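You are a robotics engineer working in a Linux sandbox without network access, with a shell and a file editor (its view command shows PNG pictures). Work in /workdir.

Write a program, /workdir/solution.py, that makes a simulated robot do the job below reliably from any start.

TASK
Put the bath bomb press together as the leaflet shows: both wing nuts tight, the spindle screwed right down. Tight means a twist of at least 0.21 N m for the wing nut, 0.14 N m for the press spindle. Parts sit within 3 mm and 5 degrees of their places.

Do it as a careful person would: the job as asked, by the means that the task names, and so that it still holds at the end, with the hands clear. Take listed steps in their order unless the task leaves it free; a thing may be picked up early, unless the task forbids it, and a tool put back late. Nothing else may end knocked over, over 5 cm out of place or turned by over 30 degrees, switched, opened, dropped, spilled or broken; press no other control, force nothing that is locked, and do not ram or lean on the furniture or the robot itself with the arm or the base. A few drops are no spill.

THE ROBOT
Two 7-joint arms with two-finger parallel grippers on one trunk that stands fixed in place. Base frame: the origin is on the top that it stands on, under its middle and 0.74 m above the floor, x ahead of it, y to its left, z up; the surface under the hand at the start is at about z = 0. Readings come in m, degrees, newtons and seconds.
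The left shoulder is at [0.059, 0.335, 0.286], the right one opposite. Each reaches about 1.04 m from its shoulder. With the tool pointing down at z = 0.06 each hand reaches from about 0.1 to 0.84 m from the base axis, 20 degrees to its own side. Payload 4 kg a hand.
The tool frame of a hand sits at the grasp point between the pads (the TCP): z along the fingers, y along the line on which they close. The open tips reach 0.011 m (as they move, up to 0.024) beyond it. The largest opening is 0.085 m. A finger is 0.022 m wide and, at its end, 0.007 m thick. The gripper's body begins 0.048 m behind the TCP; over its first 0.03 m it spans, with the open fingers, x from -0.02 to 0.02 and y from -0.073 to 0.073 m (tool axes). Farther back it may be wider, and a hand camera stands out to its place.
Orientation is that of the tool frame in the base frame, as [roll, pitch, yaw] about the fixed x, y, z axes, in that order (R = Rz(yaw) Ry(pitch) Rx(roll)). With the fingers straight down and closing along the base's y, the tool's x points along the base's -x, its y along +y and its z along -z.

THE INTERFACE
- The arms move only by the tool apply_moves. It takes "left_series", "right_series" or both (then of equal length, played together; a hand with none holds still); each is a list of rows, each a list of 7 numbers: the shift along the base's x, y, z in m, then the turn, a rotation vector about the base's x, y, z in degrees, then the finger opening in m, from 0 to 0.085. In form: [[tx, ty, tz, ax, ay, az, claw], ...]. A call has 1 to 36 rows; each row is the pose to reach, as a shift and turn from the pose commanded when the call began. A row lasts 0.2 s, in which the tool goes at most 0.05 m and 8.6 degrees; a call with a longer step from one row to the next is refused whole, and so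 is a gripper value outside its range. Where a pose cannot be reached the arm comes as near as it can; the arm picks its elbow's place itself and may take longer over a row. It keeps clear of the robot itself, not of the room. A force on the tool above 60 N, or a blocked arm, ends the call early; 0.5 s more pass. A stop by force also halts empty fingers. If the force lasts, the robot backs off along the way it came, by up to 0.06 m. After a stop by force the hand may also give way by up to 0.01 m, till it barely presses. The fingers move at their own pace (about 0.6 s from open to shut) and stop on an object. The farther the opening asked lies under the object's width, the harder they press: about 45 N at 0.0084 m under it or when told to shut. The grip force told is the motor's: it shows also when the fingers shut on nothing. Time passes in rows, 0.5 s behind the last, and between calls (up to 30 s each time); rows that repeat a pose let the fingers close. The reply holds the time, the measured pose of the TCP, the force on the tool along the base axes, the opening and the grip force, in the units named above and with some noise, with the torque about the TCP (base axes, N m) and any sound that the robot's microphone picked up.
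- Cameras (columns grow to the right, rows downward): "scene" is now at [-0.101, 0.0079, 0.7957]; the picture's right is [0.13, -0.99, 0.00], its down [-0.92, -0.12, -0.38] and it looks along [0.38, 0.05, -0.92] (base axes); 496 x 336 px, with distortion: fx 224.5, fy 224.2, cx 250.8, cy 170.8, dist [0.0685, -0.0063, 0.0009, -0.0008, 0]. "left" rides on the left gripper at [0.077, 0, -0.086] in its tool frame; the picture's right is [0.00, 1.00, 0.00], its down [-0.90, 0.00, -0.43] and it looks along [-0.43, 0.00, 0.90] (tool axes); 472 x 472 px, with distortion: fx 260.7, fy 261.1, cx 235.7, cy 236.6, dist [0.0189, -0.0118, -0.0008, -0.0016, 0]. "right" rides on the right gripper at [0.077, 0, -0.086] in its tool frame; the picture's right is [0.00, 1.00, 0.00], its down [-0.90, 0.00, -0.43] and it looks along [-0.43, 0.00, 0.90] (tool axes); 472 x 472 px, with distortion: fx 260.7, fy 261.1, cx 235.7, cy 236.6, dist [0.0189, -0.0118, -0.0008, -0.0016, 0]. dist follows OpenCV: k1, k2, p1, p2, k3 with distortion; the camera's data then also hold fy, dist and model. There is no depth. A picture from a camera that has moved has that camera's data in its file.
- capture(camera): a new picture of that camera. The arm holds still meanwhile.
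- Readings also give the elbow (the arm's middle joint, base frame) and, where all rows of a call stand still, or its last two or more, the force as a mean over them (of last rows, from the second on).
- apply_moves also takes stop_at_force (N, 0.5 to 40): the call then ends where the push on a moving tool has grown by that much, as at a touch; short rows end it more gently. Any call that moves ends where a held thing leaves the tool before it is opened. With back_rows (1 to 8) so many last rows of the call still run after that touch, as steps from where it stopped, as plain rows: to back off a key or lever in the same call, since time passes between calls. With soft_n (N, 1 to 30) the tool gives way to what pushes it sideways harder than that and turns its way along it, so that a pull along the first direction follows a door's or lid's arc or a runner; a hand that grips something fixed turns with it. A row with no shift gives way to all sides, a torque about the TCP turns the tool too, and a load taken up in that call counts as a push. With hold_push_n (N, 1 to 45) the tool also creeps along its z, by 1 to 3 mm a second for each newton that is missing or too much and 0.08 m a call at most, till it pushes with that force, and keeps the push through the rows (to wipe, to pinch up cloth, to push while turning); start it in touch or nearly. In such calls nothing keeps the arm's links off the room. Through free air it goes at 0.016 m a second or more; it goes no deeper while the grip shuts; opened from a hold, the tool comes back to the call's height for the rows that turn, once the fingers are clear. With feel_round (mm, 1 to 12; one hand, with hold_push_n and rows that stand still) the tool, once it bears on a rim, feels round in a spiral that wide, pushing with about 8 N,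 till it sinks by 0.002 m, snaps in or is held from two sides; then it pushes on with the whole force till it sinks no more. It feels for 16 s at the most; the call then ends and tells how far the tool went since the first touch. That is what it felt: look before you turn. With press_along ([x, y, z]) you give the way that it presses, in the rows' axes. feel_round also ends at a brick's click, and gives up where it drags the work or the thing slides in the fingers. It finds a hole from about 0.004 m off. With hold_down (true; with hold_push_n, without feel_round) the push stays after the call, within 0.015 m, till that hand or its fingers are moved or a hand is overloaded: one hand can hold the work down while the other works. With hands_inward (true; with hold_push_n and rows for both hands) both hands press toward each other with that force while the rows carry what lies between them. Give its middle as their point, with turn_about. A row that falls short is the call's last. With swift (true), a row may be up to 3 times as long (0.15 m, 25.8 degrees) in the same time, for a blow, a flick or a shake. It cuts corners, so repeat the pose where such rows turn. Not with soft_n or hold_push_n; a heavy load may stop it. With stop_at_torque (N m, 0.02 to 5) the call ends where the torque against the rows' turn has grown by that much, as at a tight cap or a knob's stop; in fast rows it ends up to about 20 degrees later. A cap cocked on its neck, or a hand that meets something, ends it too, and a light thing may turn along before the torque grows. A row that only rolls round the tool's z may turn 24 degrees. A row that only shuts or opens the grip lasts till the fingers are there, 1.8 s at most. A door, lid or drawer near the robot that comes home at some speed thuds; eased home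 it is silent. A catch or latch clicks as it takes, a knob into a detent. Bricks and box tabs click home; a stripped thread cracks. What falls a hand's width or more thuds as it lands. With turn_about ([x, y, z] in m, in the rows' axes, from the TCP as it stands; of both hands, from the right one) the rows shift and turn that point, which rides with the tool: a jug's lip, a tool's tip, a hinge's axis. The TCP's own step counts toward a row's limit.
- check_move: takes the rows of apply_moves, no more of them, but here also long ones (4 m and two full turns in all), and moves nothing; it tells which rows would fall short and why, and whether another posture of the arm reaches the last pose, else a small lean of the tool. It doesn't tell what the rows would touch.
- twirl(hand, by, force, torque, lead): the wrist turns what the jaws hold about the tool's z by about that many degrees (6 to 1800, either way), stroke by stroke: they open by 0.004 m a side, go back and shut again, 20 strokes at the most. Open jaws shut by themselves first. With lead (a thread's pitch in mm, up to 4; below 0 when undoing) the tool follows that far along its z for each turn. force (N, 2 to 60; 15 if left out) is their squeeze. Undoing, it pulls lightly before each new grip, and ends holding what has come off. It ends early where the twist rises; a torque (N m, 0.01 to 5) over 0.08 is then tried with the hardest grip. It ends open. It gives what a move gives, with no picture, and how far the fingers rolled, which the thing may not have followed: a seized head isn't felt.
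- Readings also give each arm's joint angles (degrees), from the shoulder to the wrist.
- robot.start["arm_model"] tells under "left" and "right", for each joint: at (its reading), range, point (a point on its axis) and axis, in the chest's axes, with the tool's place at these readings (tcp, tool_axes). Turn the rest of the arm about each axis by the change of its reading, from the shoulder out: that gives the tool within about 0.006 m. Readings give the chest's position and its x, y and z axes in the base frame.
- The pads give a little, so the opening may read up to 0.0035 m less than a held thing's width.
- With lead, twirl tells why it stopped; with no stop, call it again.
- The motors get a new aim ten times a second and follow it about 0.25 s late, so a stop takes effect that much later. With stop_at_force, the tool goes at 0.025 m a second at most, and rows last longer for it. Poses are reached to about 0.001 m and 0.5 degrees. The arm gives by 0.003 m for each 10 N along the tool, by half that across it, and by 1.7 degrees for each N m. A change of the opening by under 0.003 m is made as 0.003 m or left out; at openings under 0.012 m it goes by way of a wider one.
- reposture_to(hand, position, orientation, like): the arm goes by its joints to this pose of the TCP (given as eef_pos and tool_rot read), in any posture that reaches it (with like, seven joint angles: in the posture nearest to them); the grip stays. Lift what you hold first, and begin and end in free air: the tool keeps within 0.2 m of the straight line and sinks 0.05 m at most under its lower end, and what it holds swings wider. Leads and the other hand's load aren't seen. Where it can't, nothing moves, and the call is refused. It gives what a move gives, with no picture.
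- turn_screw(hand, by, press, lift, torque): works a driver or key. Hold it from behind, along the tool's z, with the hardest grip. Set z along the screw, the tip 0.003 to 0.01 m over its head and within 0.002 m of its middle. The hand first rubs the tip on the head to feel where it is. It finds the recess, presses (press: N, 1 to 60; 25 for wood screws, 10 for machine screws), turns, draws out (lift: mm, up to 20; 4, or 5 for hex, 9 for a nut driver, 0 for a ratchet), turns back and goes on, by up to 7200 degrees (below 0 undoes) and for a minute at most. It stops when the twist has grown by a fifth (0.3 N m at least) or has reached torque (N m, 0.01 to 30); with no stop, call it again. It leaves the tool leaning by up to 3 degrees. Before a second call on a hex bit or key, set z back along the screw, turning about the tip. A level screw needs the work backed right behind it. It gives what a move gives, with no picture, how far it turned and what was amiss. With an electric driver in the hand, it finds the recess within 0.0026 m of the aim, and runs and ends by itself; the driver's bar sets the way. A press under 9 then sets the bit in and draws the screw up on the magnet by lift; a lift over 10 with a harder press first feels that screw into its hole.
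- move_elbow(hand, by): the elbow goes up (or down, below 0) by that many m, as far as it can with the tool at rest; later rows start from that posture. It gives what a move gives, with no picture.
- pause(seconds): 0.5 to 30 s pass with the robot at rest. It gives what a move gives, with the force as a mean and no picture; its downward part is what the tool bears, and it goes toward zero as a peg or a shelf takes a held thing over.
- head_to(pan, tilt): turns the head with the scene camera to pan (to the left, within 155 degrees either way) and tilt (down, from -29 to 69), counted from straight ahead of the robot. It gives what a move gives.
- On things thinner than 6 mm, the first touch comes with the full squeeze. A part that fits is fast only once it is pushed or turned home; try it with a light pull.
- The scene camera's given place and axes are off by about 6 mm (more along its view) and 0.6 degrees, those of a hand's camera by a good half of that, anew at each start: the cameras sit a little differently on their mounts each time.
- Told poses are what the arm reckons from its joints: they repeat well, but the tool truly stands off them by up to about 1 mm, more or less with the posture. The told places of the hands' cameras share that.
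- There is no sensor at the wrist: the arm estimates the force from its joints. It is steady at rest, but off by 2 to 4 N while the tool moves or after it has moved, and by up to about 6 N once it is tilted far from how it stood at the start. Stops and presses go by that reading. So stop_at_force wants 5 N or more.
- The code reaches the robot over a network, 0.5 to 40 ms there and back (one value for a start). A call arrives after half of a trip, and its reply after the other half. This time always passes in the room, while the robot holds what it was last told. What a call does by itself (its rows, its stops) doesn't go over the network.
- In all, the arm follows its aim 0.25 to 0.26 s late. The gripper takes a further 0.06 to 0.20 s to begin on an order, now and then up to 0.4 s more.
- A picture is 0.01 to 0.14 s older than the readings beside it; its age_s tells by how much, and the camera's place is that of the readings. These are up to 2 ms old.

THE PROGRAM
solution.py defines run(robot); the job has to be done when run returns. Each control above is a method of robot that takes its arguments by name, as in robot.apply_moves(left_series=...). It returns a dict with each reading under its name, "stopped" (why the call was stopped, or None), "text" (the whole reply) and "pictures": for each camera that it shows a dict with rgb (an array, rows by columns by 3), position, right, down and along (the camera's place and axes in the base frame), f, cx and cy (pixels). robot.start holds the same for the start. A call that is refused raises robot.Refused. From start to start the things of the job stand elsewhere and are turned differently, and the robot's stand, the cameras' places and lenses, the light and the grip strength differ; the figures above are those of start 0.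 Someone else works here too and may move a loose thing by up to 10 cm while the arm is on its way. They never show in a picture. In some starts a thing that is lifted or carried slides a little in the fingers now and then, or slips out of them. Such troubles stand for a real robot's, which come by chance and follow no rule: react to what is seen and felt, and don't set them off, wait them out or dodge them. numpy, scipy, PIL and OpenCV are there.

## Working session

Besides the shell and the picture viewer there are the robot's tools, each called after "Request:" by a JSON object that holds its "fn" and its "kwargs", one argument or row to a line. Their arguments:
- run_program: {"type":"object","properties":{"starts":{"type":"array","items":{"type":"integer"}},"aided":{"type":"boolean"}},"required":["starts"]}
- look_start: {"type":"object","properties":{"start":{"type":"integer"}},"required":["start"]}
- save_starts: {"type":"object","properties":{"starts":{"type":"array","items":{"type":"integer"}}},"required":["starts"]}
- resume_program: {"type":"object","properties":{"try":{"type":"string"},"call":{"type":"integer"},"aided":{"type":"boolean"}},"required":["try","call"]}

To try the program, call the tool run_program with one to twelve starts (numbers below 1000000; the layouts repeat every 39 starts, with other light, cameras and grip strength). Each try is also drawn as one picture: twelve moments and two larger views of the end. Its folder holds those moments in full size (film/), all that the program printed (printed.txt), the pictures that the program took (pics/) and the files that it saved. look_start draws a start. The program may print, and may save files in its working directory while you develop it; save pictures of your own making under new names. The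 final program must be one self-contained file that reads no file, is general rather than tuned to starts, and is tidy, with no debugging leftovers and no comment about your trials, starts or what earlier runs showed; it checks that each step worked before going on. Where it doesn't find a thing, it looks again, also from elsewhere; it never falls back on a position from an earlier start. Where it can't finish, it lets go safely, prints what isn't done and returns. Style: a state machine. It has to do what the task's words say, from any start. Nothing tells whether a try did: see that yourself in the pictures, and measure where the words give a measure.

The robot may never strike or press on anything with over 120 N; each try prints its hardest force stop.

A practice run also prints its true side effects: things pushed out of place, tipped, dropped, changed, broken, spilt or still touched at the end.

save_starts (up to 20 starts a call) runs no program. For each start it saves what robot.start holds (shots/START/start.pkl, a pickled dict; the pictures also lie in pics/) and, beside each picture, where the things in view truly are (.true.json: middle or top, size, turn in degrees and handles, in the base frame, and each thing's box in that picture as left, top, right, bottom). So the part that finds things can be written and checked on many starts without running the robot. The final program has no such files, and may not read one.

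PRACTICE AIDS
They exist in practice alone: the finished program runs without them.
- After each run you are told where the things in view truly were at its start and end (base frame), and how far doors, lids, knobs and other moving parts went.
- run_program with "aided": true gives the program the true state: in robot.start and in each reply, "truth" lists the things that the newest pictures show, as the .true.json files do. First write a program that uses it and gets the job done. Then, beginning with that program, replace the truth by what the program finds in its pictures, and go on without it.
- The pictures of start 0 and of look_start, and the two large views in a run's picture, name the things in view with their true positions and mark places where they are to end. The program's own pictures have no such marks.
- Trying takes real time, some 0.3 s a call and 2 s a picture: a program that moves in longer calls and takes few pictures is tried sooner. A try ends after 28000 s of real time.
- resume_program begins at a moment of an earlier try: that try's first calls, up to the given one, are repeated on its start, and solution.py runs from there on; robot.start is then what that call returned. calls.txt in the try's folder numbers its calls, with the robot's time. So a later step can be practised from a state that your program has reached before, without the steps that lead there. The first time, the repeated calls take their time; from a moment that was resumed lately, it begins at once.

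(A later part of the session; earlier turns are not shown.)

```bash
cd /workdir && wc -l src/*.py dev/*.py | tail -50 && cat src/80_job.py
```

```text
    97 src/20_hand.py
   289 src/30_vision.py
    47 src/32_mount.py
    90 src/34_search.py
    88 src/40_things.py
    77 src/45_parts.py
   252 src/50_arm.py
   212 src/60_scene.py
   368 src/70_plans.py
   503 src/80_job.py
    14 dev/auto.py
     8 dev/build.py
     8 dev/c.py
    98 dev/devtools.py
    12 dev/e1.py
    15 dev/e10.py
    12 dev/e11.py
    10 dev/e12.py
    11 dev/e13.py
    34 dev/e2.py
    24 dev/e3.py
    27 dev/e4.py
    19 dev/e5.py
    13 dev/e6.py
    14 dev/e7.py
    13 dev/e8.py
    13 dev/e9.py
     5 dev/ed.py
    97 dev/fingers.py
    21 dev/h1.py
    15 dev/h2.py
    12 dev/heldset.py
    99 dev/load.py
    14 dev/looks.py
    12 dev/m.py
    15 dev/montage.py
     7 dev/pk.py
    14 dev/relook.py
    16 dev/resurvey.py
    19 dev/runlib.py
    29 dev/show.py
    24 dev/slides.py
     6 dev/t.py
    58 dev/tplan.py
     9 dev/tr.py
    14 dev/tsurvey.py
    12 dev/v10.py
     9 dev/v4.py
    53 dev/xlib.py
  3146 total
# ---------------------------------------------------------------- the job, as a state machine

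# How far a fit may stray: a part in the hand, one in the press.
STEADY = (1.0, 0.3, 1.5, 0.4, 1.0, 0.4)
IN_PRESS = (1.5, 1.5, 1.5, 1.0, 1.0, 3.0)

# Where a hand looks down from, for the left side: x, y and yaw. Each new survey takes the next round.
ROUNDS = (((330, 410, 50), (360, 250, 0), (330, 90, -50), (300, 50, -140)),
          ((380, 470, 110), (390, 300, 60), (370, 140, 100), (340, -20, 20), (280, 120, -90)),
          ((330, 520, -20), (350, 340, -70), (380, 190, -120), (260, 60, -170), (250, -60, -60)))

MOST_STATES = 120  # for one step of the leaflet
TWIST_ERROR = 0.13  # N m by which the arm may misjudge a twist


class Job:
    """Each state is a method that returns the next state."""

    def __init__(self, robot):
        self.rig, self.scene = Rig(robot), Scene()
        self.step = self.states = self.surveys = self.misses = 0
        self.arm = self.part = self.plan = self.place = None
        self.gripped = self.held = None  # the part's pose in the hand, at first and now
        self.base_lost = self.room_made = False
        self.merit, self.trouble = 0.0, "it took too many tries"

    def run(self):
        state = self.survey
        while state:
            self.states += 1
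            if self.states > MOST_STATES and self.held is None:
                state = self.finish
            try:
                state = self.enter(state)
            except Setback as setback:
                self.note("SETBACK", setback)
                self.trouble = str(setback)
                state = self.recover if state != self.finish else None

    def enter(self, state):
        return state()

    def note(self, *words):
        pass

    # -- moving and looking

    def obstacles(self, arm, without=None):
        return self.scene.solids(without) + self.rig.other(arm).solids

    def use(self, arm):
        """Makes an arm the working one and takes the other out of its way."""
        other = self.rig.other(arm)
        if apart(other.pose, other.home)[0] > 20:
            other.travel(other.home, self.obstacles(other))
        self.arm = arm

    def go(self, goal, then=()):
        load = None if self.held is None else carry(self.held, self.part.shape.skin)
        self.arm.travel(goal, self.obstacles(self.arm), then, load)

    def look(self, poses):
        views = []
        for p in poses:
            self.go(p)
            views.append(self.view())
        return views

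    def view(self):
        """A view from the working hand; what it holds is measured anew in it."""
        view = self.arm.view()
        if self.held is not None:
            self.check_grip()
            self.measure_held(view)
            view.blinds += self.part.shape.at(self.arm.pose @ self.held)
        return view

    @property
    def holding(self):
        return self.held is not None and self.arm.width > self.arm.opening + min(2.5, self.plan.grasps.width / 3)

    def check_grip(self):
        if not self.holding:
            raise Setback(f"the {self.part.name} is not in the fingers")

    def measure_held(self, view):
        """Finds the held part in the hand, also where it has slid or swung since it was gripped."""
        views = [view.moved(inverse(self.arm.pose))]
        down, pads = -self.arm.pose[2, :3] * [1, 0, 1], Z * (tip_reach(self.arm.width) - 8)
        starts = [(0.0, self.held)]
        for slide, swing in itertools.product((0, 3, 6, 9, 12, -3), (0, 3, -3, 6, -6, 10, -10, 15, -15, 21, -21)):
            doubt = 0.07 + 0.1 * (slide < 0) + 0.15 * (swing != 0) + abs(swing) / 100
            starts.append((doubt / (1 + self.misses), shifted(about(pads, Y * swing) @ self.gripped, down * slide)))
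        fits = [(doubt, fit(self.part.shape, start, views, STEADY, (3, 2, 1.5, 1.5))) for doubt, start in starts]
        _, found = max(fits, key=lambda pair: pair[1].support * math.sqrt(pair[1].count) / (1 + pair[0]))
        self.note("held", found.support, self.held, found.pose, views)
        if found.support > 0.3 * (1 - self.states / MOST_STATES):
            self.held = found.pose
        elif self.plan.site.anchor is not self.scene.table:
            raise Setback(f"the {self.part.name} does not lie in the fingers as it should")

    def measure_base(self, views):
        scene = self.scene
        found = fit(BASE, scene.base.pose, views, (3, 3, 1.5, 0.15, 0.15, 1.5), (6, 4, 2.5, 1.5, 1.5),
                    scene.screens(scene.base))
        self.note("base", found.support, scene.base.pose, found.pose, views)
        if found.support < 0.3:
            self.base_lost = True
            raise Setback("the base is not where it was")
        scene.put_base(found.pose)

    def measure_site(self, views, place):
        """Where the views put a place of the site, lined up with what guides the part there."""
        scene, site = self.scene, self.plan.site
        if site.anchor is scene.bar_board:
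            found = fit(BLOCK_FACE, site.anchor.pose, views, (3, 3, 1.5, 0.3, 0.3, 1), CLOSE)
            self.note("block", found.support, site.anchor.pose, found.pose, views)
            site.anchor.pose = found.pose
        elif site.anchor is scene.base:
            self.measure_base(views)
        place = site.anchor.pose @ place
        if site.in_press and self.part.kind.guide:
            guide = scene.part(self.part.kind.guide)
            found = fit(guide.shape, guide.pose, views, (1, 1, 0.5, 0.3, 0.3, 0.3), (2.5, 1.5, 1.5), scene.screens(guide))
            self.note("guide", found.support, guide.pose, found.pose, views)
            guide.pose = found.pose
            top = carry(guide.pose, Z * guide.shape.skin[:, 2].max())
            place[:2, 3] += (top - carry(place, Z * site.depth))[:2]
        return place

    # -- planning

    @property
    def seat(self):
        """Where the part of this step belongs."""
        name, x = STEPS[self.step]
        return self.scene.base.pose @ pose((x, 0, KINDS[name].seat))

    def on_thread(self, part):
        x, y, z = (inverse(self.seat) @ part.pose)[:3, 3]
        thread = part.kind.thread
        return bool(thread) and math.hypot(x, y) < 3 and -5 < z < thread.start - part.kind.seat + 1 and tilt_of(part.pose) < 8

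    def spots(self, near, arms):
        return [spot for arm in arms for spot in free_spots(self.scene, self.part, near, arm)]

    def berth(self, without=None):
        """The best place of the planned site for the part as it lies in the hand."""
        site = self.plan.site
        for _, index in berths(self.arm, self.held, self.plan.grasps.width, site, self.obstacles(self.arm, without)):
            return site.places[index]
        raise Setback(f"there is no way to set the {self.part.name} down")

    def plan_onward(self, part):
        """Plans to take a part to the press, or a lying spindle to its block; or None."""
        if is_lying_nut(part.name, part.pose):
            return None
        scene, solids, grasps = self.scene, self.scene.solids(self.part), list(true_grasps(part))
        if self.on_thread(part):
            return plan_grasp(self.rig.arms, part, grasps, thread_site(part), solids)
        plan = plan_grasp(self.rig.arms, part, grasps, press_site(scene, part.kind, STEPS[self.step][1]), solids)
        if plan is None and part.name == "spindle" and 20 < tilt_of(part.pose) < 160 and scene.bar_board.pose is not None:
            return plan_grasp(self.rig.arms, part, grasps, block_site(scene), solids)
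        return plan

    def plan_aside(self):
        """Plans to lay the part on the bare table; or None."""
        part = self.part
        site = table_site(self.scene, part, part.pose, self.spots(part.middle, self.rig.arms))
        grasps = hub_grasps(part) if is_lying_nut(part.name, part.pose) else [*true_grasps(part), *rough_grasps(part)]
        return site and plan_grasp(self.rig.arms, part, grasps, site, self.scene.solids(part))

    def with_way_onward(self, plan):
        """The plan, with a stop on the way put where the part can go onward from."""
        site, laid = plan.site, copy.copy(self.part)
        places = berths(plan.arm, plan.held, plan.grasps.width, site, self.scene.solids(self.part), 2.0)
        for _, index in itertools.islice(places, 0 if site.in_press else 60):
            laid.pose = laid.come_to_rest(site.anchor.pose @ site.places[index])
            if self.plan_onward(laid):
                return plan._replace(site=site._replace(costs=site.costs - 30 * (np.arange(len(site.places)) == index)))
        return plan

    # -- states

    def survey(self):
        """Looks over the table from above with both hands."""
        rig, views = self.rig, []
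        skyline = [box((-1000, 2000), (-1500, 1500), (-100, 285)), *TRUNK]
        for arm in sorted(rig.arms, key=lambda arm: -arm.outward * arm.pose[1, 3]):
            arm.move(shifted(arm.pose, Z * max(0.0, 330 - arm.pose[2, 3])), 40)
            if arm is not self.arm or self.held is None:
                arm.opening = FULL_OPENING
            arm.travel(arm.home, skyline + rig.other(arm).solids)
        stations = ROUNDS[self.surveys % len(ROUNDS)]
        self.surveys += 1
        for arm in rig.arms:
            if arm.opening == FULL_OPENING:
                snaps = []
                for x, y, yaw in stations:
                    arm.travel(pose((x, 20 + arm.outward * y, 330), pointing_down(arm.outward * yaw)),
                               skyline + rig.other(arm).solids)
                    snaps.append(arm.snap())
                arm.travel(arm.home, skyline + rig.other(arm).solids)
                if arm.mount is None:
                    arm.calibrate(snaps)
                views += map(arm.view, snaps)
        self.scene.read(views, self.part if self.held is not None else None)
        self.base_lost = False
        return self.choose if self.held is None else self.carry

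    def choose(self):
        """Picks the part for the leaflet's next step."""
        if self.step == len(STEPS):
            return self.finish
        name = STEPS[self.step][0]
        loose = [part for part in self.scene.parts if part.name == name and not part.in_press and part.pose is not None]
        if not loose or self.scene.base.pose is None:
            raise Setback(f"the {'base' if loose else name} is not in sight")
        self.part = min(loose, key=lambda part: (not self.on_thread(part), tilt_of(part.pose)))
        return self.locate if self.room_made else self.make_room

    def make_room(self):
        """Draws the base a few cm away from the robot, if it has to."""
        drag = plan_drag(self.rig.arms, self.scene)
        if drag is None:
            self.room_made = True
            return self.locate
        arm, start, end = drag
        self.use(arm)
        arm.opening = 30.0
        self.go(backed(start, 60), [start, end])
        if arm.feel(start, 5, 8) > 3:
            raise Setback("the hand met something on its way to the base")
        self.room_made = True
        arm.set_opening(0)
        arm.feel(end, 4, 25)
        arm.set_opening(30)
        arm.move(backed(arm.pose, 60), 10)
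        return self.survey

    def locate(self):
        """Looks at the part closely from several sides and plans how to take it."""
        part, before, views, found = self.part, self.part.middle, [], None
        plan = self.plan_onward(part)
        arms = sorted(self.rig.arms, key=lambda arm: (plan and arm is not plan.arm, abs(arm.home[1, 3] - before[1])))
        self.merit = 0.0
        for arm in arms * 2:
            if self.merit > 0.33 or len(views) > 3:
                break
            self.use(arm)
            arm.opening = max(arm.opening, 60)
            views += self.look(itertools.islice(lookouts(arm, before, self.obstacles(arm, part)), 2))
            if len(views) > 1:
                self.merit, found = self.scene.find_near(part, views)
                self.note("seen", self.merit, part.pose, found, views)
        if self.merit < 0.2:
            raise Setback(f"the {part.name} is not where it was")
        part.pose = found
        if np.linalg.norm(part.middle - before) > 25:
            return self.locate
        plan = self.plan_onward(part)
        if plan is None and self.on_thread(part):
            raise Setback(f"there is no way to turn the {part.name}")
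        plan = plan or self.plan_aside()
        if plan is None:
            return self.nudge
        self.plan = plan if is_lying_nut(part.name, part.pose) else self.with_way_onward(plan)
        return self.approach

    def nudge(self):
        """Shoves a part away from what keeps the fingers from it."""
        part = self.part
        push = plan_push(self.rig.arms, part, self.scene.solids(part))
        if push is None:
            raise Setback(f"there is no way to take the {part.name}")
        arm, start, end = push
        self.use(arm)
        arm.opening = 0.0
        self.go(shifted(start, 45 * Z), [start, end])
        arm.set_opening(0)
        if arm.feel(start, 5, 7) > 3:
            raise Setback(f"the hand met something beside the {part.name}")
        arm.feel(end, 3, 10)
        part.pose = shifted(part.pose, (arm.pose - start)[:3, 3] * [0.85, 0.85, 0])
        arm.move(shifted(arm.pose, unit((start - end)[:3, 3]) * 3), 3)
        arm.move(shifted(arm.pose, 45 * Z), 10)
        return self.locate

    def approach(self):
        """Stands off the part with open fingers and takes a last look at it."""
        part, plan = self.part, self.plan
        self.use(plan.arm)
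        plan.arm.opening = plan.opening
        self.go(backed(plan.tool, STANDOFF), [plan.tool])
        view = self.view()
        merit, p = self.scene.judge(part, plan.grasps.pose, [view], (2, 2, 0.2, 0.1, 0.1, 0.3), (3, 2, 1.5))
        self.note("seen", merit, plan.grasps.pose, p, [view])
        if merit < 0.35 * self.merit:
            return self.locate
        shift = (p - plan.grasps.pose)[:3, 3] * [1, 1, 0]
        part.pose = shifted(plan.grasps.pose, shift)
        self.plan = plan._replace(tool=shifted(plan.tool, shift), grasps=plan.grasps._replace(pose=part.pose))
        return self.grasp

    def grasp(self):
        part, plan, arm = self.part, self.plan, self.arm
        width = plan.grasps.width
        arm.move(backed(plan.tool, 40), 12)
        if arm.feel(backed(plan.tool, 3), 5, 8) > 3:
            raise Setback(f"the hand met something on its way to the {part.name}")
        arm.feel(plan.tool, 3, 8)
        held = shifted(plan.held, ((inverse(arm.pose) @ part.pose) - plan.held)[:3, 3] * [1, 0, 1])
        self.note("at", (arm.pose - plan.tool)[:3, 3])
        arm.set_opening(width - 10)
        self.note("gripped", arm.width, arm.reading("grasp_force"), arm.reading("force"))
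        if not -6 < arm.width - width < 3:
            arm.set_opening(plan.opening)
            arm.move(backed(arm.pose, 30), 8)
            return self.locate
        self.gripped, self.held, self.misses = held, held, 0
        if plan.site.anchor is part:
            self.place = part.pose @ self.berth(part)
            return self.screw
        part.pose = None
        arm.move(shifted(arm.pose, Z * (38 if part.name in ("spring", "spindle") else 18)), 6)
        self.check_grip()
        return self.hand_over if is_lying_nut(part.name, plan.grasps.pose) else self.carry

    def hand_over(self):
        """Passes a nut that lay on its side to the other hand, which can stand it up."""
        giver, taker, part = self.arm, self.rig.other(self.arm), self.part
        self.view()
        hold = wing_hold(giver, self.held)
        site = table_site(self.scene, part, pose(MEETING), self.spots(np.array(MEETING), [taker]))
        if hold is None or site is None:
            return self.carry
        self.look([meeting(giver) @ inverse(self.held @ hold)])
        nut = giver.pose @ self.held
        taker.opening = WING_OPENING
        taker.travel(backed(nut @ hold, 50), self.obstacles(taker), [nut @ hold])
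        if taker.feel(nut @ hold, 4, 8) < 3:
            taker.set_opening(0)
        self.note("taken", taker.width, (taker.pose - nut @ hold)[:3, 3], taker.reading("force"))
        if not 1 < taker.width < WING_THICKNESS + 2:
            taker.set_opening(WING_OPENING)
            taker.move(backed(taker.pose, 50), 8)
            raise Setback(f"the other hand did not get hold of the {part.name}")
        self.arm = taker
        self.gripped = self.held = inverse(taker.pose) @ nut
        grasps = Grasps(0, WING_THICKNESS, 0, pose(), [hold])
        self.plan = self.with_way_onward(Plan(0, taker, grasps, hold, WING_OPENING, site))
        giver.set_opening(HUB + 10)
        giver.move(backed(giver.pose, 50), 8)
        return self.carry

    def carry(self):
        """Brings the part over its site and measures both."""
        arm, site, views = self.arm, self.plan.site, []
        self.use(arm)
        solids = self.obstacles(arm)
        place = self.berth()
        above = shifted(site.anchor.pose @ place, Z * (site.depth + 14))
        if site.anchor is not self.scene.table:
            views += self.look([vantage(arm, shifted(above @ inverse(self.held), 20 * Z), above[:3, 3] - 14 * Z,
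                                        arm.width, solids, carry(self.held, self.part.shape.skin))])
        self.go(above @ inverse(self.held), [shifted(above @ inverse(self.held), -Z * (site.depth + 14))])
        self.place = self.measure_site([*views, self.view()], place)
        return self.insert

    def insert(self):
        """Lowers the part into its place, feeling round for the way in where it sticks."""
        arm, site, up = self.arm, self.plan.site, self.plan.site.anchor.pose[:3, 2]
        seat = self.place @ inverse(self.held)
        hover = shifted(seat, up * (site.depth + 3))
        arm.move(hover, 8)
        if site.depth:
            arm.settle(hover)
        beyond = (0 if self.part.kind.drop else 2.5) if site.depth else 5
        rows = line(arm.pose, shifted(seat, up * max(site.depth - 6, 0)), 1.5)
        for attempt in range(3):
            self.check_grip()
            arm.play(rows + line(rows[-1], shifted(seat, -up * beyond), 4.0), stop_at_force=11 if site.depth else 6)
            short = (arm.pose - seat)[2, 3]
            self.note("inserted", short, (arm.pose - seat)[:2, 3], arm.reading("force"))
            self.check_grip()
            if short < (3.2 if site.anchor is not self.scene.table else 8):
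                return self.screw if site.screwed else self.release
            if site.depth and attempt < 2:
                arm.play([arm.pose] * 2, hold_push_n=9, feel_round=3, press_along=(-up).tolist())
                self.note("felt", (arm.pose - seat)[:3, 3])
                if np.linalg.norm((arm.pose - seat)[:2, 3]) > 6:
                    break
            rows = [arm.pose]
        arm.move(shifted(arm.pose, up * (site.depth + 14 - (arm.pose - seat)[2, 3])), 6)
        raise Setback(f"the {self.part.name} did not go home")

    def screw(self):
        """Turns the part down its thread, stroke by stroke, until the twist says that it is tight."""
        arm, part, thread = self.arm, self.part, self.part.kind.thread
        axis, lead, width = self.seat[:3, 2], thread.pitch / 360, self.plan.grasps.width
        start, part.pose, self.held = self.place @ inverse(self.held), self.place, None
        depth, turned = (part.pose - self.seat)[2, 3], 0.0

        def moved(angle, way):
            return pose(-axis * min(lead * way, depth + 0.5)) @ about(self.place[:3, 3], -axis * angle)

        def phase():
            return wrap(lean_and_yaw(start)[1] - lean_and_yaw(arm.pose)[1] - 90) + 90

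        for _ in range(round(depth / lead / STROKE) + 16):
            begun = phase()
            pace = 8.0 if depth - lead * (turned + STROKE) > 1 else 0.5 + thread.heave * 0.75
            angles = np.linspace(begun, STROKE, 2 + int((STROKE - begun) / pace))[1:]
            if arm.play([moved(angle, turned + angle - begun) @ start for angle in angles], stop_at_torque=0.3):
                arm.play([arm.pose @ spun(Z * thread.heave * share) for share in (0.5, 1, 1, 1)])
            elif phase() < STROKE - 15:
                break
            turned, twist = turned + phase() - begun, arm.twist
            part.pose = moved(phase(), turned) @ self.place
            self.note("stroke", phase() - begun, depth - lead * turned, arm.width, arm.reading("force"))
            arm.set_opening(thread.opening)
            self.note("twist", twist - arm.twist)
            if twist - arm.twist > thread.tight + TWIST_ERROR:
                part.pose = shifted(part.pose, Z * (self.seat - part.pose)[2, 3])
                arm.move(backed(arm.pose, 35), 8)
                return self.verify
            if phase() > STROKE - 15:
                back = [arm.pose @ spun(-Z * angle) for angle in np.linspace(0, STROKE, 10)[1:]]
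                arm.play(back + line(back[-1], moved(phase() - STROKE, turned) @ start, 5))
            arm.set_opening(width - 10)
            if abs(arm.width - width) > 8:
                break
        self.trouble = f"the {part.name} does not get tight"
        arm.set_opening(thread.opening)
        arm.move(backed(arm.pose, 35), 8)
        return self.locate

    def release(self):
        arm, part, site = self.arm, self.part, self.plan.site
        part.pose = part.come_to_rest(self.place @ pose(-Z * part.kind.drop * site.in_press))
        arm.set_opening(self.plan.grasps.width + 10)
        self.held = None
        arm.move(backed(arm.pose, 35), 8)
        return self.verify if site.in_press else self.locate

    def verify(self):
        """Sees that the part sits in its place."""
        arm, part, scene = self.arm, self.part, self.scene
        views = self.look(itertools.islice(lookouts(arm, part.middle, self.obstacles(arm, part)), 2))
        part.in_press = True
        self.measure_base(views)
        guesses = [part.pose]
        if part.kind.thread:
            guesses += [part.pose @ spun(Z * slip) for slip in range(15, part.kind.period, 15)]
        elif part.kind.drop:
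            guesses += [shifted(part.pose, beside) for beside in circle(17, 0, 12)]
        merit, part.pose = scene.best(part, guesses, views, IN_PRESS, CLOSE[1:])
        self.note("seen", merit, self.seat, part.pose, views)
        x, y, z = part.middle - carry(self.seat, part.shape.middle)
        if merit < 0.2 or math.hypot(x, y) > 4 or abs(z) > (12 if part.kind.drop else 3) or tilt_of(part.pose) > 4:
            part.in_press, self.trouble = False, f"the {part.name} does not sit in its place"
            return self.locate
        self.step, self.states = self.step + 1, 0
        return self.choose

    def recover(self):
        """Gets clear after a setback: has another go with what is in the hand, or looks over the table again."""
        arm, part = self.arm, self.part
        if self.holding:
            self.misses += 1
            site = table_site(self.scene, part, self.plan.grasps.pose, self.spots(arm.pose[:3, 3], [arm]))
            if self.misses > 5 or (self.misses > 2 and site is None):
                return self.lower
            if self.misses > 2:
                self.plan = self.plan._replace(site=site)
            return self.survey if self.base_lost else self.carry
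        if self.held is not None:
            lost, self.held = arm.pose @ self.held, None
            arm.set_opening(self.plan.grasps.width + 10)
            if self.plan.site.in_press and not part.kind.thread and np.linalg.norm((lost - self.seat)[:2, 3]) < 4:
                part.pose = shifted(lost, (self.seat - lost)[:3, 3])
                return self.verify
        if arm is not None:
            arm.move(backed(arm.pose, 30), 8)
        return self.survey

    def lower(self):
        """As a last resort, sets the part down on whatever is under it."""
        arm, self.held = self.arm, None
        arm.feel(shifted(arm.pose, -Z * arm.pose[2, 3]), 5, 7)
        arm.set_opening(self.plan.grasps.width + 10)
        return self.recover

    def finish(self):
        if self.step < len(STEPS):
            print(f"Not done ({self.trouble}):", ", ".join(name for name, _ in STEPS[self.step:]))
        for arm in self.rig.arms:
            if apart(arm.pose, arm.home)[0] > 20:
                arm.travel(arm.home, self.obstacles(arm))


def run(robot):
    Job(robot).run()
```

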